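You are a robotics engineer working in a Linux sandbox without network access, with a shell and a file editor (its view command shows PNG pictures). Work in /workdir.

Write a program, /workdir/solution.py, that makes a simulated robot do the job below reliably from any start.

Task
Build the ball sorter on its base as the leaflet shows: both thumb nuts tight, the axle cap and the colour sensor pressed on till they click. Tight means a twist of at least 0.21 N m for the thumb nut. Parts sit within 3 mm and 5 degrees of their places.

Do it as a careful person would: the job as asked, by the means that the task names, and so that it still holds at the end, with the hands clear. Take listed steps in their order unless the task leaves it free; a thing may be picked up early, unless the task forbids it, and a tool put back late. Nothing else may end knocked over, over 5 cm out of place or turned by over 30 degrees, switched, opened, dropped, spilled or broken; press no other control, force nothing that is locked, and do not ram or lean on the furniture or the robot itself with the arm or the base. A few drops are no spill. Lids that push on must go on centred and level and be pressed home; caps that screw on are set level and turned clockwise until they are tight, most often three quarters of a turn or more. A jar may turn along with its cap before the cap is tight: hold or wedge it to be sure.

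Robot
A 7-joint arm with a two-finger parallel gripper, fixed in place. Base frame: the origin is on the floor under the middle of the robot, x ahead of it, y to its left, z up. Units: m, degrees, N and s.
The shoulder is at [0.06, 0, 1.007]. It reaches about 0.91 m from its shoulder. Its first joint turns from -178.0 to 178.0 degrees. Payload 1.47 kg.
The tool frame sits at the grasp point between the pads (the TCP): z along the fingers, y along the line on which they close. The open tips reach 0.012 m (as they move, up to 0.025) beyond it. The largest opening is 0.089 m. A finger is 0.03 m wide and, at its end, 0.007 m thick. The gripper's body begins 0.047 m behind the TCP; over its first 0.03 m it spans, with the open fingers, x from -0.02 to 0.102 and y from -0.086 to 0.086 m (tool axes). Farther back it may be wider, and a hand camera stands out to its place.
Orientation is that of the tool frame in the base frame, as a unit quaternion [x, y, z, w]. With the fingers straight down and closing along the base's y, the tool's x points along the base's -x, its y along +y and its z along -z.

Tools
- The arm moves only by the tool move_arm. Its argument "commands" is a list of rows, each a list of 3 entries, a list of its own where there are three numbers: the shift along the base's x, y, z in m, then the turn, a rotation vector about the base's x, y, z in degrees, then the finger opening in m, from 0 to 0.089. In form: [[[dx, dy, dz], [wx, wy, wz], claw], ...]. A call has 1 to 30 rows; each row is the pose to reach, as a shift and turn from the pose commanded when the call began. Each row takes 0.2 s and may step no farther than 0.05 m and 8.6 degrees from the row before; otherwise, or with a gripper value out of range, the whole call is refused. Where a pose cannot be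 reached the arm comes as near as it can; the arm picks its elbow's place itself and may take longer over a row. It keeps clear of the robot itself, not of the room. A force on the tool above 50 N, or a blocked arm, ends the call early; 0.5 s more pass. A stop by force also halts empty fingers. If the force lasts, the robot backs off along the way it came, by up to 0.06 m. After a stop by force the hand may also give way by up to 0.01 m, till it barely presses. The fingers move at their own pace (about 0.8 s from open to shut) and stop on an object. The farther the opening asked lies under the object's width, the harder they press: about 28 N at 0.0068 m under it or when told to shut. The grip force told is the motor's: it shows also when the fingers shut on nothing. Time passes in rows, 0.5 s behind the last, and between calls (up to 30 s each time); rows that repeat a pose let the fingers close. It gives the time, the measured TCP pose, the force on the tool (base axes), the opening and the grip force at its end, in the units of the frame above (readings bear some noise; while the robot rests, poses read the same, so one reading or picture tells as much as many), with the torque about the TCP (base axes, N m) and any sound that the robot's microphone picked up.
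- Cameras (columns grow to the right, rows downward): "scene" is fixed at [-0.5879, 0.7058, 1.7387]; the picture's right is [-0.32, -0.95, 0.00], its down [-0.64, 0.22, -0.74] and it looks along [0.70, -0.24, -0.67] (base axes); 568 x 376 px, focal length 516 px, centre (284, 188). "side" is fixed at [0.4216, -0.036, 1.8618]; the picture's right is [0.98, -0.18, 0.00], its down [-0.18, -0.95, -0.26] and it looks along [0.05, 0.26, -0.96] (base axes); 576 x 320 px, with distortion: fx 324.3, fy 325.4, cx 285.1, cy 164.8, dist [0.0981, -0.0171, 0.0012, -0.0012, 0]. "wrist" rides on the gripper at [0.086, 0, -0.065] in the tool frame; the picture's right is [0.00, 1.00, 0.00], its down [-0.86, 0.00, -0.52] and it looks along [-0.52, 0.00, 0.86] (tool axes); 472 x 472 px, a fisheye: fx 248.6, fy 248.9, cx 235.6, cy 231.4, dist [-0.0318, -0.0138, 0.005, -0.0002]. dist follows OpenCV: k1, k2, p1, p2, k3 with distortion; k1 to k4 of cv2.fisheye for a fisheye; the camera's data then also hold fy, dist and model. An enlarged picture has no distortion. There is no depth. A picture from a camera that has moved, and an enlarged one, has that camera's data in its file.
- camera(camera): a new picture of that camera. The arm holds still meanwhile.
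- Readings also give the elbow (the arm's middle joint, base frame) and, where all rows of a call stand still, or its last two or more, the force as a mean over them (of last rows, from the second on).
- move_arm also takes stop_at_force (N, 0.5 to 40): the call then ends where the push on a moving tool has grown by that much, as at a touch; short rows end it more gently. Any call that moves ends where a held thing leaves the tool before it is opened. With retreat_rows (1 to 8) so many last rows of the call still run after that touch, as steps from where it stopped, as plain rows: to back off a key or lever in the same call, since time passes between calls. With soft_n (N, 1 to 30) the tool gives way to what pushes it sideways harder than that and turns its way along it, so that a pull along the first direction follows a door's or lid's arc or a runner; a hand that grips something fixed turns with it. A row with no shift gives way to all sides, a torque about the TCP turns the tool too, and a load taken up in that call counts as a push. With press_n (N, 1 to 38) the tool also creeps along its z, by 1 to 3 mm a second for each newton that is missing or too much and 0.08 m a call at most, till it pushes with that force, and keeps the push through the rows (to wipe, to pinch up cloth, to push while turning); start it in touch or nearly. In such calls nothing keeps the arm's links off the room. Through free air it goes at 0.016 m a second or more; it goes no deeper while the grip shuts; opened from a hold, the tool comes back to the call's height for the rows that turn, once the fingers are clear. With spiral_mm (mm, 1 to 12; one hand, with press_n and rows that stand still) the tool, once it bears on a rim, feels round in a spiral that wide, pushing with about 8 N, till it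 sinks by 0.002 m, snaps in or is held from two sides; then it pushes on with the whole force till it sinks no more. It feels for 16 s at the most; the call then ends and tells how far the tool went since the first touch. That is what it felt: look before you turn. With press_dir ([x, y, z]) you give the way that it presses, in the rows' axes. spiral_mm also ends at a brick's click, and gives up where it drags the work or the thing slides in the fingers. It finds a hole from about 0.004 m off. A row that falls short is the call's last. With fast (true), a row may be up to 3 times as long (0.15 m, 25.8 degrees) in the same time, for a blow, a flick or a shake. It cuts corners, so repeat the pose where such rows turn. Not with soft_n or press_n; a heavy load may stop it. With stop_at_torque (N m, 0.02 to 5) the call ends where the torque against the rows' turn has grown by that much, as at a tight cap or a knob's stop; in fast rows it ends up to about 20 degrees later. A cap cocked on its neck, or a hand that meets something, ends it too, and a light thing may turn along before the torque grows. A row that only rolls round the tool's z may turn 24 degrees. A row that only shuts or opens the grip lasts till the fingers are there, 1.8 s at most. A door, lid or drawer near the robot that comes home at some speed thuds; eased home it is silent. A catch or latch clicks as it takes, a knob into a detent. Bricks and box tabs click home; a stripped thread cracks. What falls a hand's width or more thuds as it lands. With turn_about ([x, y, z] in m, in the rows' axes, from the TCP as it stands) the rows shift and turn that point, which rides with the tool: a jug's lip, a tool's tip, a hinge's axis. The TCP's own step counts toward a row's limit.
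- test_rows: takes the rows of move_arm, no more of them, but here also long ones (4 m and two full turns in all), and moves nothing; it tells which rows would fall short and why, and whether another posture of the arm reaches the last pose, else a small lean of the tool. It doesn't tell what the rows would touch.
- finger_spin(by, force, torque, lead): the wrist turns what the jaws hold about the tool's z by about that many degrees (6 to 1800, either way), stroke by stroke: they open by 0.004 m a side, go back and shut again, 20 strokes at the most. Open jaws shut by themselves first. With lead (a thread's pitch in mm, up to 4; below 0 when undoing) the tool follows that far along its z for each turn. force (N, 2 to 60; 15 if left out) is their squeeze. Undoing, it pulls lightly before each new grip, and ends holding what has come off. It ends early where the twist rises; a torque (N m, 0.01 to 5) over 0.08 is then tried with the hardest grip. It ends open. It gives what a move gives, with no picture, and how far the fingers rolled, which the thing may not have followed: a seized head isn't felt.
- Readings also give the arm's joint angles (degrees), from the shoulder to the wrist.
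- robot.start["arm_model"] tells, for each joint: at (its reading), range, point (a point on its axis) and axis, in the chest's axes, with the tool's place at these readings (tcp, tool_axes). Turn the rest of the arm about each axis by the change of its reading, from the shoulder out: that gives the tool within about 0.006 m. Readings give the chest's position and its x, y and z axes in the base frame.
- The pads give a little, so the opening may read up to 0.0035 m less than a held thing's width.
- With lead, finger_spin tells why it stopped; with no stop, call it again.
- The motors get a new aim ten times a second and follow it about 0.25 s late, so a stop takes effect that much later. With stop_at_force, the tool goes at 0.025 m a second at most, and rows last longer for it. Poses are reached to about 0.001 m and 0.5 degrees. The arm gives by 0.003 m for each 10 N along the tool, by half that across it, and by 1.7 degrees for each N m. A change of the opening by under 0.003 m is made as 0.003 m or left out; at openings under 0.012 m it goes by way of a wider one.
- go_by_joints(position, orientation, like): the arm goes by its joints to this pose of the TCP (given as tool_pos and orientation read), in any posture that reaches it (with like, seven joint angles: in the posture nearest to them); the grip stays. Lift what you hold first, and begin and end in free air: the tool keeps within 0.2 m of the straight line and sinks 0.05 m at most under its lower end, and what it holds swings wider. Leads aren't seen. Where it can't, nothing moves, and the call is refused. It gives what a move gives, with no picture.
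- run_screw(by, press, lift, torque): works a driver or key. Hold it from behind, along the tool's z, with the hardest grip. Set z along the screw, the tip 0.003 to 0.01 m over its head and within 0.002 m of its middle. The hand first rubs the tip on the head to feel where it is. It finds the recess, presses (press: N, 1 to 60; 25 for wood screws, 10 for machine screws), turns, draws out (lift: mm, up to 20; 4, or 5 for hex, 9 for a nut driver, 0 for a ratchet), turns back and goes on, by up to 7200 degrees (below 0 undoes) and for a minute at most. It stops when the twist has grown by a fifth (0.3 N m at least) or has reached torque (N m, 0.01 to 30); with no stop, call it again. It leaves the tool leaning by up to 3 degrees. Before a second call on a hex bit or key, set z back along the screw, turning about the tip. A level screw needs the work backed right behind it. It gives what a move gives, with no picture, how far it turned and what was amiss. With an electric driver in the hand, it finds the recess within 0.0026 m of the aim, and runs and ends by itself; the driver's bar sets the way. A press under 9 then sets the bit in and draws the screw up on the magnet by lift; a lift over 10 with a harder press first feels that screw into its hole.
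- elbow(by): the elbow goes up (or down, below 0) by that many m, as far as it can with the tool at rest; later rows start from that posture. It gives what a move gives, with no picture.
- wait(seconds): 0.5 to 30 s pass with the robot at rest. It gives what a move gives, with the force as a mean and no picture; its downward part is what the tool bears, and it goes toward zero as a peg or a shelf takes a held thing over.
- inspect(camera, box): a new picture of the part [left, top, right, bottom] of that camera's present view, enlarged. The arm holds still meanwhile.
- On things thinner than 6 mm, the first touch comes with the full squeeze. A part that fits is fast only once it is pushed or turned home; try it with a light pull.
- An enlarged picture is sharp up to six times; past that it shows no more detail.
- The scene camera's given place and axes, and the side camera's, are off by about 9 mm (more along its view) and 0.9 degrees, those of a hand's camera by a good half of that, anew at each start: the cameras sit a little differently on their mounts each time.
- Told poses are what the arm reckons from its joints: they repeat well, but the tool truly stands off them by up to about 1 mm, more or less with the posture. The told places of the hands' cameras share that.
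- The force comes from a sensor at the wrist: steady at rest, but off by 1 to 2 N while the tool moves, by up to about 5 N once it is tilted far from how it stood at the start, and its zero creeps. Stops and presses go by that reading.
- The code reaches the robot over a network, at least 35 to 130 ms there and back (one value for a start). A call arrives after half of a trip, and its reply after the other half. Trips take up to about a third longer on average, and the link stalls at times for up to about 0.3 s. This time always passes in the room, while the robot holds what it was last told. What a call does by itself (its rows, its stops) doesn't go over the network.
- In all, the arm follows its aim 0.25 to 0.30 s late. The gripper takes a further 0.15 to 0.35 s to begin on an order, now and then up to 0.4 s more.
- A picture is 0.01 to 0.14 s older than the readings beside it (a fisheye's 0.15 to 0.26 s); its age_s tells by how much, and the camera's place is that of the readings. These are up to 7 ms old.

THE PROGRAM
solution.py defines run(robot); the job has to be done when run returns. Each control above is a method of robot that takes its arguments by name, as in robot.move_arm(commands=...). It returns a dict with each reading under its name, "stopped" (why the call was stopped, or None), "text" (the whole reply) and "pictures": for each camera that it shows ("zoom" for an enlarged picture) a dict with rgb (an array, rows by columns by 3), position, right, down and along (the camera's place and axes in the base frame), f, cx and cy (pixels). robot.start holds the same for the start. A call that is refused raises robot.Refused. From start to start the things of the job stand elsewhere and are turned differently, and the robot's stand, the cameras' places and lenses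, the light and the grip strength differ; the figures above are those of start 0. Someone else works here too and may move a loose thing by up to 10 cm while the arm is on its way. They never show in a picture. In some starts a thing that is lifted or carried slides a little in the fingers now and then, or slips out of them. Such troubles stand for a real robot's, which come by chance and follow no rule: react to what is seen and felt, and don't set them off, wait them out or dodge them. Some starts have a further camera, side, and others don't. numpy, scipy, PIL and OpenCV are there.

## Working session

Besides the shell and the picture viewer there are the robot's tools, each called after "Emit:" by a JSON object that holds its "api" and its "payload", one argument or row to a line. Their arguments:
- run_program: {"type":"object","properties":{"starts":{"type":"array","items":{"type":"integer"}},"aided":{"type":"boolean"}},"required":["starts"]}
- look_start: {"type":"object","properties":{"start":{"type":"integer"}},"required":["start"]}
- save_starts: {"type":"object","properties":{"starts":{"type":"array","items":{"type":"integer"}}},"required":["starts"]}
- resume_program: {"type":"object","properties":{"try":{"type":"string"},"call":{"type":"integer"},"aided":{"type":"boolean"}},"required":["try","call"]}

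Start 0 reads:
time: 0.0
tool_pos: [0.4559, -0.0795, 1.045]
orientation: [0.0, 1.0, 0.0, 0.0]
wrist_force: [0.0, 0.0, 0.0]
ft_torque: [0.0, 0.0, 0.0]
gripper_width: 0.0889
gripper_force: 0.1
joint angles: [-96.0, -44.5, 60.6, 116.5, 37.7, 89.5, 135.3]
elbow: [0.125, 0.1809, 1.2339]
chest position: [-0.0001, 0.0, 1.0069]
chest axes: [[1.0, 0.0004, 0.0], [-0.0004, 1.0, 0.0], [0.0, 0.0, 1.0]]
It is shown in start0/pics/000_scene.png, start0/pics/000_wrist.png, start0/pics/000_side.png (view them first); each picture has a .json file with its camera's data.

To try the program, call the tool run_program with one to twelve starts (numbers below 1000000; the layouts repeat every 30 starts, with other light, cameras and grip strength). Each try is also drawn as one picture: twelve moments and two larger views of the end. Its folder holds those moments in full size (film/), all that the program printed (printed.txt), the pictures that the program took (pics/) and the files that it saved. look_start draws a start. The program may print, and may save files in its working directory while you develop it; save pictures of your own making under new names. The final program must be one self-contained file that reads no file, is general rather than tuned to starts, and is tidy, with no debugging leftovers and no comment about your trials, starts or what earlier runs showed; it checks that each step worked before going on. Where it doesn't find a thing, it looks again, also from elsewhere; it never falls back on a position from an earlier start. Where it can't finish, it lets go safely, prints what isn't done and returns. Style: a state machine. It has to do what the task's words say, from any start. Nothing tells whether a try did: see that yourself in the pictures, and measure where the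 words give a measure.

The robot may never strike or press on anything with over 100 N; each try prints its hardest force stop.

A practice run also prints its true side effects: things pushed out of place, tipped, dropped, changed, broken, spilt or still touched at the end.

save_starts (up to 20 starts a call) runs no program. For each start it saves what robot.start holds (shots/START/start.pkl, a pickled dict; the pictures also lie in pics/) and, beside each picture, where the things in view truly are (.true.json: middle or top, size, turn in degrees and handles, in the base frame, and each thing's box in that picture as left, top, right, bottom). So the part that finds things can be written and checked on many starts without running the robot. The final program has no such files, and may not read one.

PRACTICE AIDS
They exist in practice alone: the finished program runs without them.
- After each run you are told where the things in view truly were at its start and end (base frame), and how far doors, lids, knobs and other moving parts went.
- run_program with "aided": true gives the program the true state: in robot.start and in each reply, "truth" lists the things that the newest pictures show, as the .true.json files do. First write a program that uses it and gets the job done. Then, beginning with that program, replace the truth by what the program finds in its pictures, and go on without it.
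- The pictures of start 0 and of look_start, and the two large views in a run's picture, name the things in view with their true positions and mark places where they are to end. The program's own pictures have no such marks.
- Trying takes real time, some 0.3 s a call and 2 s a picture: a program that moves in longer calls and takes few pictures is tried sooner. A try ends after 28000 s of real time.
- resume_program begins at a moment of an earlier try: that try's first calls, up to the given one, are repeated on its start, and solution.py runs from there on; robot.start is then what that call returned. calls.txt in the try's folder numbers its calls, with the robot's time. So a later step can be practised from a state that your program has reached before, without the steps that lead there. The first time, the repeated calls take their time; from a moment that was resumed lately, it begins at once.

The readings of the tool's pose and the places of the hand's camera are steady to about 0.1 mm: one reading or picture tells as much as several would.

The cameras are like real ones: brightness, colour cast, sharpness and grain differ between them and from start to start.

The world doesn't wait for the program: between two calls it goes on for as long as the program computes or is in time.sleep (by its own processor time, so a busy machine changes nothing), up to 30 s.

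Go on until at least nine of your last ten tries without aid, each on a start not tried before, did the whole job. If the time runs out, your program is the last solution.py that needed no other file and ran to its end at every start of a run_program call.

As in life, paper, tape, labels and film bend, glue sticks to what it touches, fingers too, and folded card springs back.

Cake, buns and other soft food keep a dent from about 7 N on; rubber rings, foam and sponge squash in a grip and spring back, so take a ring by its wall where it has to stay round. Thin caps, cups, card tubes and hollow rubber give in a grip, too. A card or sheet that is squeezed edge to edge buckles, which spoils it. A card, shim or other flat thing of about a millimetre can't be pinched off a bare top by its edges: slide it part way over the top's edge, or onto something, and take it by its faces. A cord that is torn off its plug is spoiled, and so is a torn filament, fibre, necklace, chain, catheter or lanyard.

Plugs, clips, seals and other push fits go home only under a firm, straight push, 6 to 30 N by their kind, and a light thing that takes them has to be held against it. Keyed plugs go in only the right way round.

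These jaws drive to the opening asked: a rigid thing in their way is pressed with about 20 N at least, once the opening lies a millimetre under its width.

```bash
cd /workdir; ls -laR . | head -50; for f in start0/pics/*.json; do echo $f; cat $f; echo; done; nproc; free -g; python3 -c "import cv2, scipy, numpy, sys; print(cv2.__version__, scipy.__version__, numpy.__version__, sys.version)"
```

```text
.:
total 16
drwxr-xr-x  4 agent agent 4096 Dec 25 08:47 .
drwxr-xr-x 22 root  root  4096 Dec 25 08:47 ..
drwxr-xr-x  2 agent agent 4096 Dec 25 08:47 pics
drwxr-xr-x  3 agent agent 4096 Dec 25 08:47 start0

./pics:
total 8
drwxr-xr-x 2 agent agent 4096 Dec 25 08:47 .
drwxr-xr-x 4 agent agent 4096 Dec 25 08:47 ..

./start0:
total 12
drwxr-xr-x 3 agent agent 4096 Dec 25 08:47 .
drwxr-xr-x 4 agent agent 4096 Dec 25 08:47 ..
drwxr-xr-x 2 agent agent 4096 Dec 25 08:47 pics

./start0/pics:
total 936
drwxr-xr-x 2 agent agent   4096 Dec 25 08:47 .
drwxr-xr-x 3 agent agent   4096 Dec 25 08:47 ..
-rw-r--r-- 1 agent agent    200 Jan  1  1970 000_scene.json
-rw-r--r-- 1 agent agent 343423 Jan  1  1970 000_scene.png
-rw-r--r-- 1 agent agent    276 Jan  1  1970 000_side.json
-rw-r--r-- 1 agent agent 260013 Jan  1  1970 000_side.png
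-rw-r--r-- 1 agent agent    273 Jan  1  1970 000_wrist.json
-rw-r--r-- 1 agent agent 331343 Jan  1  1970 000_wrist.png
start0/pics/000_scene.json
{"position": [-0.5879, 0.7058, 1.7387], "right": [-0.3249, -0.9457, 0.0], "down": [-0.6379, 0.2192, -0.7383], "along": [0.6982, -0.2399, -0.6745], "f": 516.5, "cx": 284.0, "cy": 188.0, "age_s": 0.039}
start0/pics/000_side.json
{"position": [0.4216, -0.036, 1.8618], "right": [0.9831, -0.1831, 0.0], "down": [-0.1767, -0.9485, -0.263], "along": [0.0482, 0.2586, -0.9648], "f": 324.3, "cx": 285.1, "cy": 164.8, "fy": 325.4, "dist": [0.0981, -0.0171, 0.0012, -0.0012, 0], "model": "radial", "age_s": 0.041}
start0/pics/000_wrist.json
{"position": [0.3704, -0.0791, 1.1093], "right": [-0.0021, 1.0, 0.0021], "down": [0.8559, 0.0007, 0.5172], "along": [0.5172, 0.0029, -0.8559], "f": 248.6, "cx": 235.6, "cy": 231.4, "fy": 248.9, "dist": [-0.0318, -0.0138, 0.005, -0.0002], "model": "fisheye", "age_s": 0.209}
2
               total        used        free      shared  buff/cache   available
Mem:               3           0           3           0           0           3
Swap:              0           0           0
4.12.0 1.16.1 2.3.5 3.13.15 (main, Aug  5 2026, 12:25:43) [GCC 15.3.0]
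```

View /workdir/start0/pics/000_scene.png

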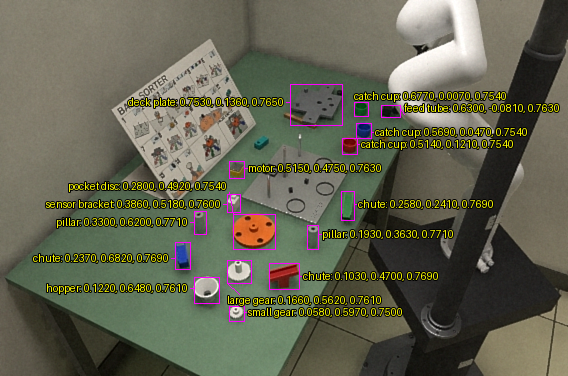

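View /workdir/start0/pics/000_wrist.png

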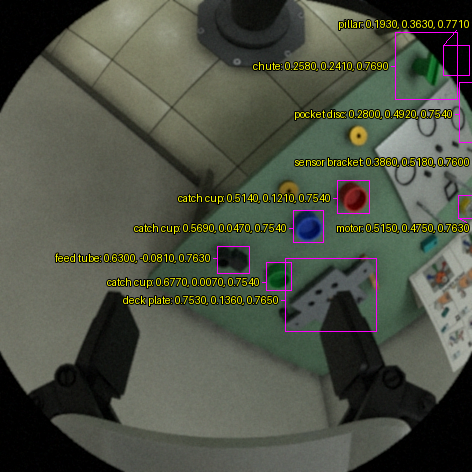

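View /workdir/start0/pics/000_side.png

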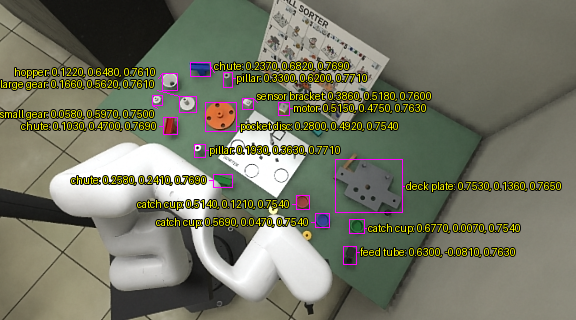

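Emit:
{"api": "save_starts", "payload": {
  "starts": [0,1,2,3,4,5,6,7,8,9,10,11,12,13,14,15,16,17,18,19]
}}

```text
shots/0: start.pkl, pics/000_scene.true.json, pics/000_wrist.true.json, pics/000_side.true.json
shots/1: start.pkl, pics/000_scene.true.json, pics/000_wrist.true.json, pics/000_side.true.json
shots/2: start.pkl, pics/000_scene.true.json, pics/000_wrist.true.json, pics/000_side.true.json
shots/3: start.pkl, pics/000_scene.true.json, pics/000_wrist.true.json, pics/000_side.true.json
shots/4: start.pkl, pics/000_scene.true.json, pics/000_wrist.true.json, pics/000_side.true.json
shots/5: start.pkl, pics/000_scene.true.json, pics/000_wrist.true.json, pics/000_side.true.json
shots/6: start.pkl, pics/000_scene.true.json, pics/000_wrist.true.json, pics/000_side.true.json
shots/7: start.pkl, pics/000_scene.true.json, pics/000_wrist.true.json, pics/000_side.true.json
shots/8: start.pkl, pics/000_scene.true.json, pics/000_wrist.true.json, pics/000_side.true.json
shots/9: start.pkl, pics/000_scene.true.json, pics/000_wrist.true.json, pics/000_side.true.json
shots/10: start.pkl, pics/000_scene.true.json, pics/000_wrist.true.json, pics/000_side.true.json
shots/11: start.pkl, pics/000_scene.true.json, pics/000_wrist.true.json, pics/000_side.true.json
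shots/12: start.pkl, pics/000_scene.true.json, pics/000_wrist.true.json, pics/000_side.true.json
shots/13: start.pkl, pics/000_scene.true.json, pics/000_wrist.true.json, pics/000_side.true.json
shots/14: start.pkl, pics/000_scene.true.json, pics/000_wrist.true.json, pics/000_side.true.json
shots/15: start.pkl, pics/000_scene.true.json, pics/000_wrist.true.json, pics/000_side.true.json
shots/16: start.pkl, pics/000_scene.true.json, pics/000_wrist.true.json, pics/000_side.true.json
shots/17: start.pkl, pics/000_scene.true.json, pics/000_wrist.true.json, pics/000_side.true.json
shots/18: start.pkl, pics/000_scene.true.json, pics/000_wrist.true.json, pics/000_side.true.json
shots/19: start.pkl, pics/000_scene.true.json, pics/000_wrist.true.json, pics/000_side.true.json
```

Emit:
{"api": "look_start", "payload": {
  "start": 1
}}

```text
time: 0.0
tool_pos: [0.4531, -0.0966, 1.0744]
orientation: [0.001, 1.0, 0.0, 0.0]
wrist_force: [0.0, 0.0, 0.0]
ft_torque: [0.0, 0.0, 0.0]
gripper_width: 0.0887
gripper_force: 0.0
joint angles: [-99.4, -43.4, 59.1, 111.7, 36.2, 93.4, 133.7]
elbow: [0.1342, 0.1721, 1.238]
chest position: [-0.0, 0.0001, 1.0072]
chest axes: [[1.0, -0.0002, 0.0], [0.0002, 1.0, 0.0], [0.0, 0.0, 1.0]]
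pictures: runs/002_start1/pics/000_scene.png, runs/002_start1/pics/000_wrist.png, runs/002_start1/pics/000_side.png
```

```bash
cd /workdir; ls -R shots/0 runs; cat shots/0/pics/000_scene.true.json; echo; python3 -c "
import pickle
d=pickle.load(open('shots/0/start.pkl','rb'))
for k,v in d.items():
    if k=='pictures':
        for c,p in v.items(): print(c,{a:(b.shape if a=='rgb' else b) for a,b in p.items()})
    else: print(k,v)
"
```

```text
runs:
002_start1

runs/002_start1:
pics

runs/002_start1/pics:
000_scene.json
000_scene.png
000_side.json
000_side.png
000_wrist.json
000_wrist.png

shots/0:
pics
start.pkl

shots/0/pics:
000_scene.json
000_scene.png
000_scene.true.json
000_side.json
000_side.png
000_side.true.json
000_wrist.json
000_wrist.png
000_wrist.true.json
{"time_s": 0.0, "things": [{"name": "motor", "centre": [0.515, 0.475, 0.763], "size": [0.032, 0.032, 0.046], "yaw": -130.0, "tilt": 0, "foot_top_z": [0.74, 0.786], "box": [229, 161, 244, 178]}, {"name": "small gear", "centre": [0.058, 0.597, 0.75], "size": [0.029, 0.029, 0.02], "yaw": -27.0, "tilt": 0, "foot_top_z": [0.74, 0.76], "box": [229, 306, 244, 321]}, {"name": "large gear", "centre": [0.166, 0.562, 0.761], "size": [0.054, 0.054, 0.042], "yaw": 113.0, "tilt": 0, "foot_top_z": [0.74, 0.782], "box": [227, 260, 251, 283]}, {"name": "chute", "centre": [0.103, 0.47, 0.769], "size": [0.067, 0.024, 0.058], "yaw": 80.0, "tilt": 0, "foot_top_z": [0.74, 0.798], "box": [269, 263, 299, 289]}, {"name": "catch cup", "centre": [0.514, 0.121, 0.754], "size": [0.044, 0.044, 0.028], "yaw": 80.0, "tilt": 0, "foot_top_z": [0.74, 0.768], "box": [342, 138, 357, 154]}, {"name": "chute", "centre": [0.258, 0.241, 0.769], "size": [0.067, 0.024, 0.058], "yaw": 152.0, "tilt": 0, "foot_top_z": [0.74, 0.798], "box": [341, 191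, 354, 220]}, {"name": "catch cup", "centre": [0.677, 0.007, 0.754], "size": [0.044, 0.044, 0.028], "yaw": 71.0, "tilt": 0, "foot_top_z": [0.74, 0.768], "box": [354, 102, 368, 116]}, {"name": "chute", "centre": [0.237, 0.682, 0.769], "size": [0.067, 0.024, 0.058], "yaw": -4.0, "tilt": 0, "foot_top_z": [0.74, 0.798], "box": [175, 242, 190, 269]}, {"name": "catch cup", "centre": [0.569, 0.047, 0.754], "size": [0.044, 0.044, 0.028], "yaw": -134.0, "tilt": 0, "foot_top_z": [0.74, 0.768], "box": [356, 123, 371, 138]}, {"name": "pillar", "centre": [0.193, 0.363, 0.771], "size": [0.024, 0.024, 0.062], "yaw": 4.0, "tilt": 0, "foot_top_z": [0.74, 0.802], "box": [307, 225, 318, 249]}, {"name": "pillar", "centre": [0.33, 0.62, 0.771], "size": [0.024, 0.024, 0.062], "yaw": -131.0, "tilt": 0, "foot_top_z": [0.74, 0.802], "box": [194, 211, 206, 234]}, {"name": "deck plate", "centre": [0.753, 0.136, 0.765], "size": [0.232, 0.144, 0.023], "yaw": -39.0, "tilt": 0, "foot_top_z": [0.754, 0.777], "box": [290, 84, 342, 125]}, {"name": "pocket disc", "centre": [0.28, 0.492, 0.754], "size": [0.108, 0.108, 0.028], "yaw": -39.0, "tilt": 0, "foot_top_z": [0.74, 0.768], "box": [233, 214, 275, 249]}, {"name": "feed tube", "centre": [0.63, -0.081, 0.763], "size": [0.057, 0.024, 0.046], "yaw": -128.0, "tilt": 0, "foot_top_z": [0.74, 0.786], "box": [381, 105, 400, 117]}, {"name": "hopper", "centre": [0.122, 0.648, 0.761], "size": [0.056, 0.056, 0.042], "yaw": -68.0, "tilt": 0, "foot_top_z": [0.74, 0.782], "box": [194, 277, 219, 303]}, {"name": "sensor bracket", "centre": [0.386, 0.518, 0.76], "size": [0.029, 0.022, 0.04], "yaw": -41.0, "tilt": 0, "foot_top_z": [0.74, 0.78], "box": [227, 194, 240, 212]}]}
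stopped None
text time: 0.0
tool_pos: [0.4559, -0.0795, 1.045]
orientation: [0.0, 1.0, 0.0, 0.0]
wrist_force: [0.0, 0.0, 0.0]
ft_torque: [0.0, 0.0, 0.0]
gripper_width: 0.0889
gripper_force: 0.1
joint angles: [-96.0, -44.5, 60.6, 116.5, 37.7, 89.5, 135.3]
elbow: [0.125, 0.1809, 1.2339]
chest position: [-0.0001, 0.0, 1.0069]
chest axes: [[1.0, 0.0004, 0.0], [-0.0004, 1.0, 0.0], [0.0, 0.0, 1.0]]
time 0.0
tool_pos [0.4559, -0.0795, 1.045]
orientation [0.0, 1.0, 0.0, 0.0]
wrist_force [0.0, 0.0, 0.0]
ft_torque [0.0, 0.0, 0.0]
gripper_width 0.0889
gripper_force 0.1
joint angles [-96.0, -44.5, 60.6, 116.5, 37.7, 89.5, 135.3]
elbow [0.125, 0.1809, 1.2339]
chest position [-0.0001, 0.0, 1.0069]
chest axes [[1.0, 0.0004, 0.0], [-0.0004, 1.0, 0.0], [0.0, 0.0, 1.0]]
scene {'position': array([-0.5879,  0.7058,  1.7387]), 'right': array([-0.3249, -0.9457,  0.    ]), 'down': array([-0.6379,  0.2192, -0.7383]), 'along': array([ 0.6982, -0.2399, -0.6745]), 'f': 516.5, 'cx': 284.0, 'cy': 188.0, 'age_s': 0.039, 'rgb': (376, 568, 3)}
wrist {'position': array([ 0.3704, -0.0791,  1.1093]), 'right': array([-0.0021,  1.    ,  0.0021]), 'down': array([8.559e-01, 7.000e-04, 5.172e-01]), 'along': array([ 0.5172,  0.0029, -0.8559]), 'f': 248.6, 'cx': 235.6, 'cy': 231.4, 'fy': 248.9, 'dist': array([-0.0318, -0.0138,  0.005 , -0.0002]), 'model': 'fisheye', 'age_s': 0.209, 'rgb': (472, 472, 3)}
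side {'position': array([ 0.4216, -0.036 ,  1.8618]), 'right': array([ 0.9831, -0.1831,  0.    ]), 'down': array([-0.1767, -0.9485, -0.263 ]), 'along': array([ 0.0482,  0.2586, -0.9648]), 'f': 324.3, 'cx': 285.1, 'cy': 164.8, 'fy': 325.4, 'dist': array([ 0.0981, -0.0171,  0.0012, -0.0012,  0.    ]), 'model': 'radial', 'age_s': 0.041, 'rgb': (320, 576, 3)}
arm_model {'at': [-95.96, -44.54, 60.62, 116.51, 37.67, 89.45, 135.26], 'range': [[-175.0, 175.0], [-116.0, 118.0], [-175.0, 175.0], [-3.0, 181.0], [-175.0, 175.0], [-95.0, 178.0], [-175.0, 175.0]], 'point': [[0.06, 0.0, 0.0], [0.06, 0.0, 0.0], [0.0814, 0.2044, 0.2088], [0.1249, 0.1814, 0.2269], [0.4021, -0.0264, 0.2848], [0.4021, -0.0264, 0.2848], [0.456, -0.0799, 0.1877]], 'axis': [[0.0, 0.0, 1.0], [0.9946, -0.1039, 0.0], [0.0729, 0.6976, 0.7128], [0.5526, 0.5667, -0.6112], [0.7105, -0.7037, -0.0101], [0.7037, 0.7105, -0.0001], [-0.0005, 0.0004, -1.0]], 'slides': [False, False, False, False, False, False, False], 'tcp': [0.4559, -0.0798, 0.0379], 'tool_axes': [[-1.0, -0.0003, 0.0005], [-0.0003, 1.0, 0.0004], [-0.0005, 0.0004, -1.0]]}
```

View /workdir/runs/002_start1/pics/000_scene.png

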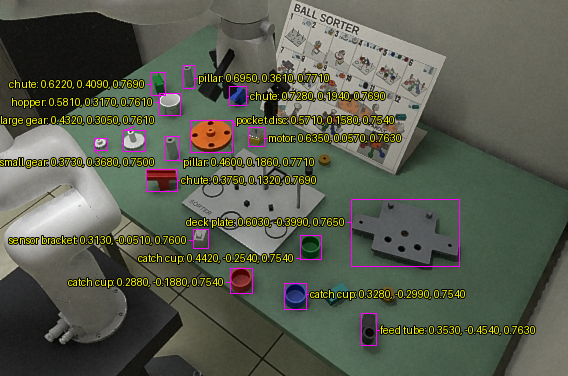

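Emit:
{"api": "save_starts", "payload": {
  "starts": [20,21,22,23,24,25,26,27,28,29]
}}

```text
shots/20: start.pkl, pics/000_scene.true.json, pics/000_wrist.true.json, pics/000_side.true.json
shots/21: start.pkl, pics/000_scene.true.json, pics/000_wrist.true.json, pics/000_side.true.json
shots/22: start.pkl, pics/000_scene.true.json, pics/000_wrist.true.json, pics/000_side.true.json
shots/23: start.pkl, pics/000_scene.true.json, pics/000_wrist.true.json, pics/000_side.true.json
shots/24: start.pkl, pics/000_scene.true.json, pics/000_wrist.true.json, pics/000_side.true.json
shots/25: start.pkl, pics/000_scene.true.json, pics/000_wrist.true.json, pics/000_side.true.json
shots/26: start.pkl, pics/000_scene.true.json, pics/000_wrist.true.json, pics/000_side.true.json
shots/27: start.pkl, pics/000_scene.true.json, pics/000_wrist.true.json, pics/000_side.true.json
shots/28: start.pkl, pics/000_scene.true.json, pics/000_wrist.true.json, pics/000_side.true.json
shots/29: start.pkl, pics/000_scene.true.json, pics/000_wrist.true.json, pics/000_side.true.json
```

```bash
cd /workdir; mkdir -p tmp; python3 -c "
import pickle, numpy as np, cv2
for g in range(3):
    ims=[]
    for s in range(g*10,g*10+10):
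        d=pickle.load(open(f'shots/{s}/start.pkl','rb'))
        im=d['pictures']['scene']['rgb'].copy()
        print(s, im.shape, list(d['pictures']), d['tool_pos'], d['orientation'], d['chest position'], d['pictures']['scene']['position'], d['pictures']['wrist']['f'], d['pictures']['wrist']['rgb'].shape, d['joint angles'])
        im=cv2.resize(im,(568,376))
        cv2.putText(im,str(s),(5,25),0,0.9,(255,255,0),2)
        ims.append(im)
    ims+= [np.zeros_like(ims[0])]*2
    M=np.vstack([np.hstack(ims[i*3:i*3+3]) for i in range(4)])
    cv2.imwrite(f'tmp/m{g}.png',M[...,::-1])
"
```

```text
0 (376, 568, 3) ['scene', 'wrist', 'side'] [0.4559, -0.0795, 1.045] [0.0, 1.0, 0.0, 0.0] [-0.0001, 0.0, 1.0069] [-0.5879  0.7058  1.7387] 248.6 (472, 472, 3) [-96.0, -44.5, 60.6, 116.5, 37.7, 89.5, 135.3]
1 (376, 568, 3) ['scene', 'wrist', 'side'] [0.4531, -0.0966, 1.0744] [0.001, 1.0, 0.0, 0.0] [-0.0, 0.0001, 1.0072] [-0.0754 -0.57    1.674 ] 248.6 (472, 472, 3) [-99.4, -43.4, 59.1, 111.7, 36.2, 93.4, 133.7]
2 (376, 568, 3) ['scene', 'wrist', 'side'] [0.3969, 0.2981, 1.0586] [0.001, 1.0, 0.001, 0.0] [0.0, 0.0002, 1.007] [-0.5244  0.7299  1.5826] 248.6 (472, 472, 3) [41.8, -5.9, -0.3, 108.4, 0.0, 77.4, -138.4]
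3 (376, 568, 3) ['scene', 'wrist', 'side'] [0.3856, 0.2555, 1.0692] [0.0, 1.0, 0.0, 0.0] [0.0, 0.0002, 1.007] [-0.9124  0.8443  1.7499] 248.6 (472, 472, 3) [41.7, -12.7, -3.2, 113.5, -0.7, 79.1, -141.3]
4 (376, 568, 3) ['scene', 'wrist', 'side'] [0.4571, 0.0746, 1.061] [0.0, 1.0, 0.001, 0.0] [-0.0, -0.0, 1.0068] [-0.6008  0.5636  1.7875] 248.6 (472, 472, 3) [93.7, -42.0, -59.3, 114.3, -35.1, 90.2, -137.9]
5 (376, 568, 3) ['scene', 'wrist', 'side'] [0.4107, 0.0165, 1.0813] [0.001, 1.0, 0.0, -0.001] [-0.0, -0.0001, 1.0068] [-0.4149  0.5723  1.446 ] 248.6 (472, 472, 3) [78.1, -47.9, -48.3, 119.4, -33.7, 95.9, -142.6]
6 (376, 568, 3) ['scene', 'wrist', 'side'] [0.189, 0.4531, 1.0081] [0.0, 1.0, 0.0, 0.0] [-0.0001, 0.0002, 1.0072] [-0.7664  0.4519  1.6024] 248.6 (472, 472, 3) [73.1, -1.1, 0.9, 111.4, 0.0, 69.7, -105.9]
7 (376, 568, 3) ['scene', 'wrist', 'side'] [0.4421, 0.1374, 1.003] [0.0, 1.0, 0.0, 0.0] [0.0001, 0.0, 1.0069] [-0.3378  0.5701  1.5165] 248.6 (472, 472, 3) [90.0, -30.1, -59.0, 123.8, -26.5, 74.5, -137.6]
8 (376, 568, 3) ['scene', 'wrist', 'side'] [0.445, -0.136, 1.0755] [0.001, 1.0, 0.001, 0.0] [0.0001, 0.0001, 1.007] [-0.163   0.8991  1.6205] 248.6 (472, 472, 3) [-44.1, -14.8, 21.3, 113.4, 5.4, 80.6, 155.7]
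9 (376, 568, 3) ['scene', 'wrist', 'side'] [0.3477, 0.1718, 1.0734] [-0.001, 1.0, 0.0, 0.0] [0.0, -0.0002, 1.007] [0.2072 0.8401 1.7735] 248.6 (472, 472, 3) [59.7, -30.6, -21.7, 125.5, -10.9, 83.4, -138.0]
10 (376, 568, 3) ['scene', 'wrist', 'side'] [0.2403, 0.293, 1.0625] [0.0, 1.0, 0.001, -0.001] [0.0001, 0.0, 1.0069] [-0.0963  0.7452  1.6311] 248.6 (472, 472, 3) [58.6, -26.3, -0.2, 126.4, 0.0, 79.9, -121.6]
11 (376, 568, 3) ['scene', 'wrist', 'side'] [0.4399, -0.1441, 1.0615] [0.001, 1.0, 0.002, 0.0] [0.0, -0.0, 1.007] [-0.1432  0.6526  1.5534] 248.6 (472, 472, 3) [-45.2, -15.3, 21.2, 116.1, 5.8, 78.3, 154.2]
12 (376, 568, 3) ['scene', 'wrist', 'side'] [0.4806, -0.2331, 1.0118] [0.0, 1.0, 0.0, 0.0] [0.0001, 0.0001, 1.0071] [-0.3866  0.3425  1.3989] 248.6 (472, 472, 3) [-27.6, 0.7, -1.3, 108.7, 0.0, 70.6, 151.1]
13 (376, 568, 3) ['scene', 'wrist', 'side'] [0.4286, -0.1758, 1.0819] [0.003, 1.0, 0.001, 0.001] [0.0002, 0.0, 1.007] [-0.0478  0.8167  1.8961] 248.6 (472, 472, 3) [-42.5, -14.2, 14.6, 112.4, 3.7, 81.4, 151.5]
14 (376, 568, 3) ['scene', 'wrist', 'side'] [0.283, -0.3253, 0.9797] [0.001, 1.0, 0.0, -0.001] [0.0, 0.0002, 1.0071] [-0.0401  0.7334  1.4426] 248.6 (472, 472, 3) [-55.4, -14.8, 0.0, 130.3, -0.2, 64.6, 124.7]
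15 (376, 568, 3) ['scene', 'wrist', 'side'] [0.4507, -0.1067, 1.0694] [0.0, 1.0, 0.0, 0.0] [0.0, -0.0002, 1.0071] [-0.5609  0.7932  1.5726] 248.6 (472, 472, 3) [-100.3, -43.1, 59.3, 112.6, 36.0, 92.3, 132.4]
16 (376, 568, 3) ['scene', 'wrist', 'side'] [0.4487, -0.1138, 0.9935] [-0.001, 1.0, 0.0, 0.0] [0.0001, 0.0001, 1.007] [-0.2464  0.5459  1.5766] 248.6 (472, 472, 3) [-102.2, -48.1, 65.1, 123.2, 42.8, 84.1, 127.5]
17 (376, 568, 3) ['scene', 'wrist', 'side'] [0.2288, 0.319, 0.9861] [-0.001, 1.0, -0.001, 0.0] [-0.0002, 0.0, 1.0071] [-0.415   0.3726  1.4684] 248.6 (472, 472, 3) [61.5, -21.7, 0.6, 135.2, 0.2, 66.6, -118.1]
18 (376, 568, 3) ['scene', 'wrist', 'side'] [0.3814, 0.0885, 1.0589] [0.0, 1.0, 0.0, 0.0] [-0.0001, -0.0, 1.0069] [-0.1397  1.1946  1.854 ] 248.6 (472, 472, 3) [76.8, -43.7, -42.4, 126.8, -27.8, 88.6, -135.9]
19 (376, 568, 3) ['scene', 'wrist', 'side'] [0.4446, -0.1382, 1.004] [0.0, 1.0, 0.0, 0.0] [-0.0001, -0.0002, 1.007] [-0.169   0.6625  1.6462] 248.6 (472, 472, 3) [-45.3, -14.2, 23.3, 124.4, 6.0, 68.8, 155.2]
20 (376, 568, 3) ['scene', 'wrist', 'side'] [0.4494, -0.0243, 1.0628] [0.0, 1.0, -0.001, 0.001] [0.0, 0.0001, 1.007] [-0.4003  0.3295  1.5151] 248.6 (472, 472, 3) [77.4, -43.9, -56.4, 116.4, -35.5, 91.4, -150.9]
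21 (376, 568, 3) ['scene', 'wrist', 'side'] [0.3771, 0.1472, 1.0074] [0.0, 1.0, 0.0, 0.0] [-0.0002, -0.0001, 1.007] [-0.1864  0.5518  1.6343] 248.6 (472, 472, 3) [68.6, -31.6, -35.9, 133.5, -18.7, 73.9, -137.7]
22 (376, 568, 3) ['scene', 'wrist', 'side'] [0.4609, 0.2709, 0.9867] [-0.001, 1.0, 0.0, 0.001] [-0.0002, 0.0001, 1.007] [-0.2749  0.6935  1.4925] 248.6 (472, 472, 3) [27.2, 1.9, 7.0, 111.5, -0.3, 66.5, -145.9]
23 (376, 568, 3) ['scene', 'wrist', 'side'] [0.3917, -0.0025, 1.0845] [0.0, 1.0, 0.0, 0.0] [0.0001, 0.0, 1.0071] [-0.5158  0.5436  1.7771] 248.6 (472, 472, 3) [54.5, -39.4, -37.6, 123.1, -22.7, 90.0, -156.2]
24 (376, 568, 3) ['scene', 'wrist', 'side'] [0.2085, 0.3938, 1.0528] [-0.001, 1.0, 0.0, 0.0] [0.0001, -0.0, 1.0069] [ 0.3886 -0.3532  1.6211] 248.6 (472, 472, 3) [68.5, -11.3, 0.7, 114.9, 0.2, 76.5, -110.8]
25 (376, 568, 3) ['scene', 'wrist', 'side'] [0.4774, -0.0724, 0.9877] [-0.001, 1.0, 0.0, 0.0] [-0.0001, 0.0001, 1.007] [-0.4029  0.5066  1.4025] 248.6 (472, 472, 3) [-53.4, -12.7, 40.5, 123.6, 9.0, 66.4, 162.7]
26 (376, 568, 3) ['scene', 'wrist', 'side'] [0.2074, -0.3038, 0.9922] [-0.001, 1.0, 0.0, 0.0] [-0.0001, 0.0001, 1.007] [-0.0296  0.4776  1.686 ] 248.6 (472, 472, 3) [-64.5, -26.8, 0.4, 138.3, 0.1, 68.5, 115.7]
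27 (376, 568, 3) ['scene', 'wrist', 'side'] [0.1446, -0.3413, 0.9867] [0.0, 1.0, 0.0, 0.0] [-0.0002, -0.0001, 1.0071] [0.0617 0.5552 1.4559] 248.6 (472, 472, 3) [-75.6, -23.8, -0.4, 136.8, -0.1, 66.9, 104.1]
28 (376, 568, 3) ['scene', 'wrist', 'side'] [0.4733, 0.2472, 1.0866] [-0.001, 1.0, 0.0, 0.0] [-0.0, 0.0, 1.0071] [-0.219   0.4987  1.6583] 248.6 (472, 472, 3) [28.3, 0.7, 2.6, 96.5, 0.0, 82.8, -149.1]
29 (376, 568, 3) ['scene', 'wrist', 'side'] [0.217, -0.3791, 1.0708] [-0.001, 1.0, 0.0, 0.0] [0.0001, 0.0002, 1.007] [-0.043   0.916   1.7346] 248.6 (472, 472, 3) [-67.2, -13.4, -0.3, 114.0, -0.1, 79.4, 112.5]
```

View /workdir/tmp/m0.png

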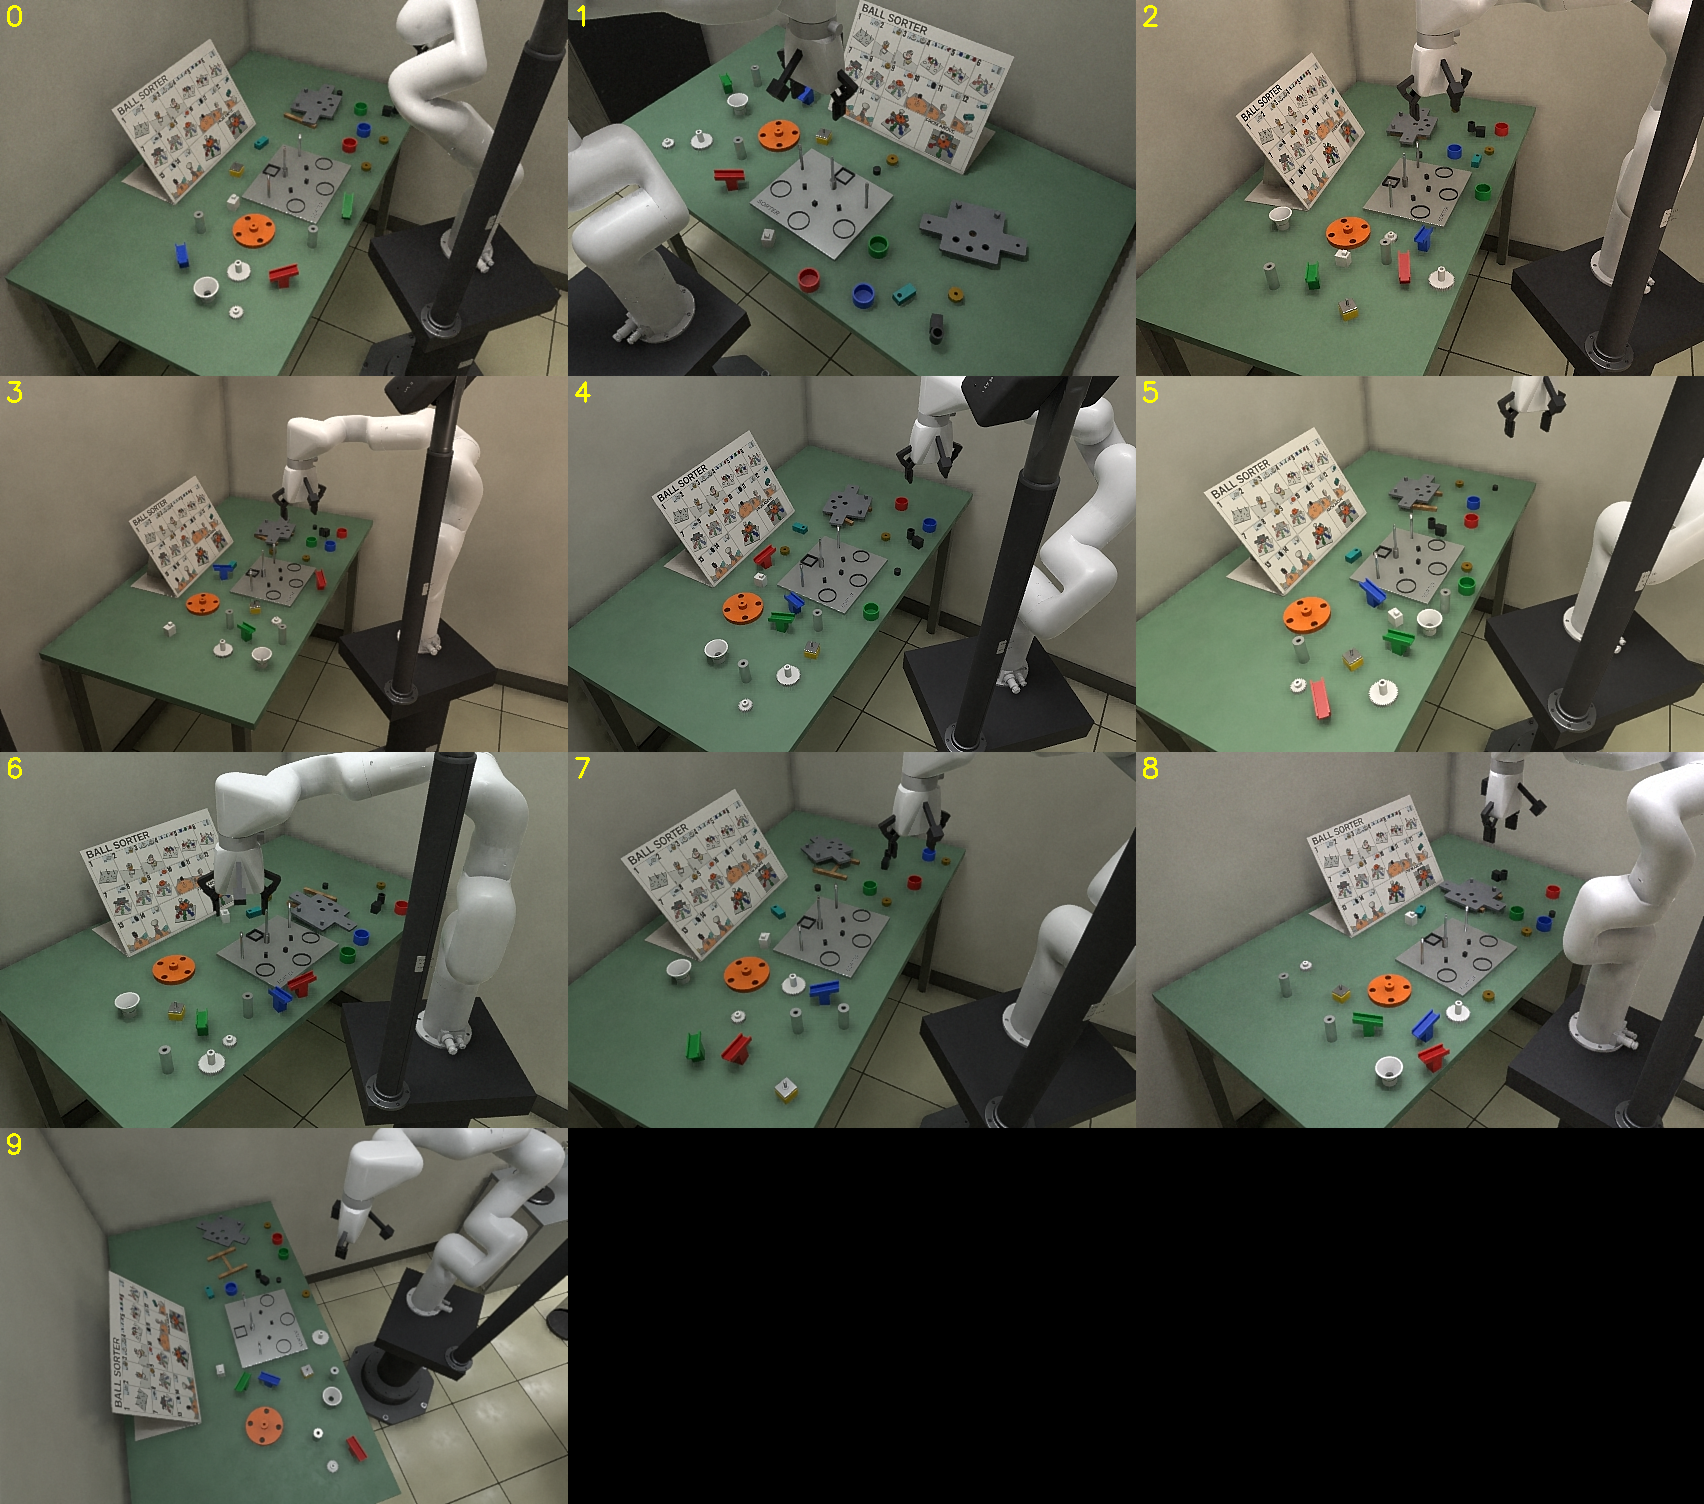

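View /workdir/tmp/m1.png

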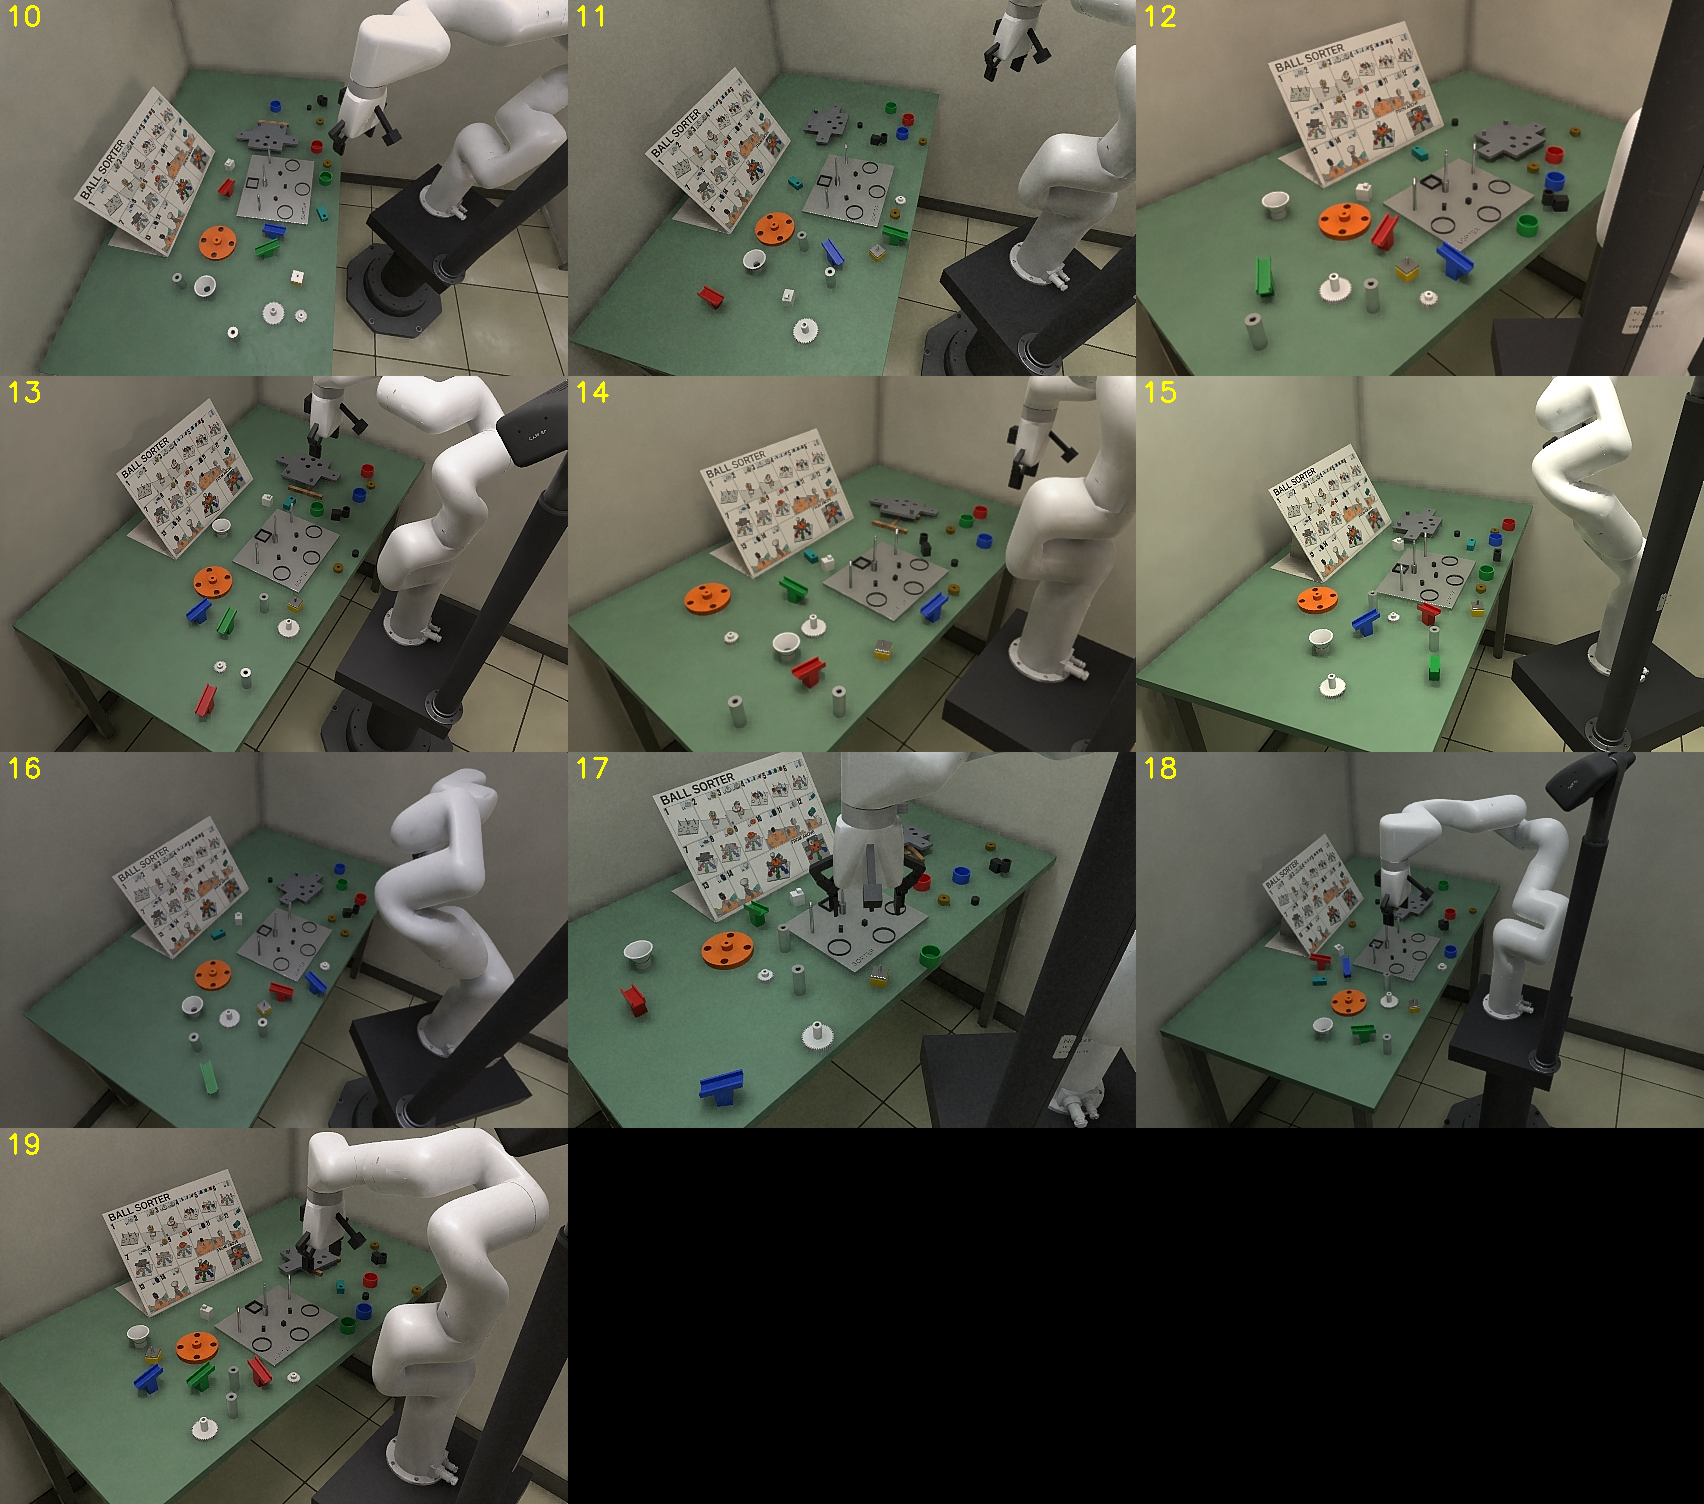

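```bash
cd /workdir; cat > solution.py <<'EOF'
import numpy as np, cv2
def run(robot):
    print(robot.start.get('truth'))
    boxes={'all':[270,0,450,180],'a':[275,10,365,80],'b':[350,35,445,110],'c':[270,45,360,125],'d':[335,85,430,180],
     'base':[175,140,335,270],'deck':[345,190,465,275]}
    for k,b in boxes.items():
        r=robot.inspect(camera='scene',box=b)
        p=r['pictures']['zoom']
        print(k,p['rgb'].shape,{a:v for a,v in p.items() if a!='rgb'})
    print(r['text'])
EOF
```

```text
(no output)
```

Emit:
{"api": "run_program", "payload": {
  "starts": [1],
  "aided": true
}}

```text
start 1: the program ran to its end; ended at 0 s after 7 calls; force stops 0; side effects: none; picture: runs/004_start1/film.png
truly, at the start (base frame, m): motor middle [0.635, 0.057, 0.763], turned 108.0 degrees; small gear middle [0.373, 0.368, 0.75], turned 2.0 degrees; large gear middle [0.432, 0.305, 0.761], turned -175.0 degrees; chute middle [0.375, 0.132, 0.769], turned -40.0 degrees; catch cup middle [0.288, -0.188, 0.754], turned 46.0 degrees; chute middle [0.622, 0.409, 0.769], turned 61.0 degrees; catch cup middle [0.442, -0.254, 0.754], turned -65.0 degrees; chute middle [0.728, 0.194, 0.769], turned -176.0 degrees; catch cup middle [0.328, -0.299, 0.754], turned 29.0 degrees; pillar middle [0.695, 0.361, 0.771], turned -160.0 degrees; pillar middle [0.46, 0.186, 0.771], turned -44.0 degrees; deck plate middle [0.603, -0.399, 0.765], turned -71.0 degrees; pocket disc middle [0.571, 0.158, 0.754], turned -90.0 degrees; feed tube middle [0.353, -0.454, 0.763], turned -152.0 degrees; hopper middle [0.581, 0.317, 0.761], turned 128.0 degrees; sensor bracket middle [0.313, -0.051, 0.76], turned -151.0 degrees
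truly, at the end (base frame, m): motor middle [0.635, 0.057, 0.763], turned 108.0 degrees; small gear middle [0.373, 0.368, 0.75], turned 2.0 degrees; large gear middle [0.432, 0.305, 0.761], turned -175.0 degrees; chute middle [0.375, 0.132, 0.769], turned -40.0 degrees; catch cup middle [0.288, -0.188, 0.754], turned 46.0 degrees; chute middle [0.622, 0.409, 0.769], turned 61.0 degrees; catch cup middle [0.442, -0.254, 0.754], turned -65.0 degrees; chute middle [0.728, 0.194, 0.769], turned -176.0 degrees; catch cup middle [0.328, -0.299, 0.754], turned 29.0 degrees; pillar middle [0.695, 0.361, 0.771], turned -160.0 degrees; pillar middle [0.46, 0.186, 0.771], turned -44.0 degrees; deck plate middle [0.603, -0.399, 0.765], turned -71.0 degrees; pocket disc middle [0.571, 0.158, 0.754], turned -90.0 degrees; feed tube middle [0.353, -0.454, 0.763], turned -152.0 degrees; hopper middle [0.581, 0.317, 0.761], turned 128.0 degrees; sensor bracket middle [0.313, -0.051, 0.76], turned -151.0 degrees
399, 0.765], 'size': [0.232, 0.144, 0.023], 'yaw': -71.0, 'tilt': 0, 'foot_top_z': [0.754, 0.777]}, {'name': 'pocket disc', 'centre': [0.571, 0.158, 0.754], 'size': [0.108, 0.108, 0.028], 'yaw': -90.0, 'tilt': 0, 'foot_top_z': [0.74, 0.768]}, {'name': 'feed tube', 'centre': [0.353, -0.454, 0.763], 'size': [0.057, 0.024, 0.046], 'yaw': -152.0, 'tilt': 0, 'foot_top_z': [0.74, 0.786]}, {'name': 'hopper', 'centre': [0.581, 0.317, 0.761], 'size': [0.056, 0.056, 0.042], 'yaw': 128.0, 'tilt': 0, 'foot_top_z': [0.74, 0.782]}, {'name': 'sensor bracket', 'centre': [0.313, -0.051, 0.76], 'size': [0.029, 0.022, 0.04], 'yaw': -151.0, 'tilt': 0, 'foot_top_z': [0.74, 0.78]}]
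all (376, 568, 3) {'position': array([-0.0754, -0.57  ,  1.674 ]), 'right': array([ 0.5951, -0.8036,  0.    ]), 'down': array([-0.6149, -0.4553, -0.6439]), 'along': array([ 0.5175,  0.3832, -0.7651]), 'f': 1024.5, 'cx': 125.2, 'cy': 392.7, 'age_s': 0.114}
a (376, 568, 3) {'position': array([-0.0754, -0.57  ,  1.674 ]), 'right': array([ 0.5951, -0.8036,  0.    ]), 'down': array([-0.6149, -0.4553, -0.6439]), 'along': array([ 0.5175,  0.3832, -0.7651]), 'f': 2634.4, 'cx': 90.6, 'cy': 956.1, 'age_s': 0.141}
b (376, 568, 3) {'position': array([-0.0754, -0.57  ,  1.674 ]), 'right': array([ 0.5951, -0.8036,  0.    ]), 'down': array([-0.6149, -0.4553, -0.6439]), 'along': array([ 0.5175,  0.3832, -0.7651]), 'f': 2458.8, 'cx': -285.0, 'cy': 767.0, 'age_s': 0.134}
c (376, 568, 3) {'position': array([-0.0754, -0.57  ,  1.674 ]), 'right': array([ 0.5951, -0.8036,  0.    ]), 'down': array([-0.6149, -0.4553, -0.6439]), 'along': array([ 0.5175,  0.3832, -0.7651]), 'f': 2305.1, 'cx': 138.3, 'cy': 672.1, 'age_s': 0.127}
d (376, 568, 3) {'position': array([-0.0754, -0.57  ,  1.674 ]), 'right': array([ 0.5951, -0.8036,  0.    ]), 'down': array([-0.6149, -0.4553, -0.6439]), 'along': array([ 0.5175,  0.3832, -0.7651]), 'f': 1941.1, 'cx': -105.9, 'cy': 407.7, 'age_s': 0.12}
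base (376, 568, 3) {'position': array([-0.0754, -0.57  ,  1.674 ]), 'right': array([ 0.5951, -0.8036,  0.    ]), 'down': array([-0.6149, -0.4553, -0.6439]), 'along': array([ 0.5175,  0.3832, -0.7651]), 'f': 1418.5, 'cx': 367.9, 'cy': 138.8, 'age_s': 0.114}
deck (376, 568, 3) {'position': array([-0.0754, -0.57  ,  1.674 ]), 'right': array([ 0.5951, -0.8036,  0.    ]), 'down': array([-0.6149, -0.4553, -0.6439]), 'along': array([ 0.5175,  0.3832, -0.7651]), 'f': 2169.5, 'cx': -251.2, 'cy': -8.8, 'age_s': 0.13}
4.42 times; it has an f, cx and cy of its own
```

```bash
cd /workdir; ls runs/004_start1 runs/004_start1/pics; python3 -c "
import cv2,glob,numpy as np
f=sorted(glob.glob('runs/004_start1/pics/*zoom*.png'))
print(f)
ims=[cv2.imread(x) for x in f]
M=np.vstack([np.hstack(ims[1:3]),np.hstack(ims[3:5]),np.hstack(ims[5:7])])
cv2.imwrite('tmp/a.png',cv2.resize(M,None,fx=1.5,fy=1.5,interpolation=cv2.INTER_CUBIC))
"
```

```text
runs/004_start1:
calls.txt
film
film.png
pics
printed.txt
solution.py

runs/004_start1/pics:
000_scene.json
000_scene.png
000_side.json
000_side.png
000_wrist.json
000_wrist.png
001_zoom.json
001_zoom.png
002_zoom.json
002_zoom.png
003_zoom.json
003_zoom.png
004_zoom.json
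004_zoom.png
005_zoom.json
005_zoom.png
006_zoom.json
006_zoom.png
007_zoom.json
007_zoom.png
['runs/004_start1/pics/001_zoom.png', 'runs/004_start1/pics/002_zoom.png', 'runs/004_start1/pics/003_zoom.png', 'runs/004_start1/pics/004_zoom.png', 'runs/004_start1/pics/005_zoom.png', 'runs/004_start1/pics/006_zoom.png', 'runs/004_start1/pics/007_zoom.png']
```

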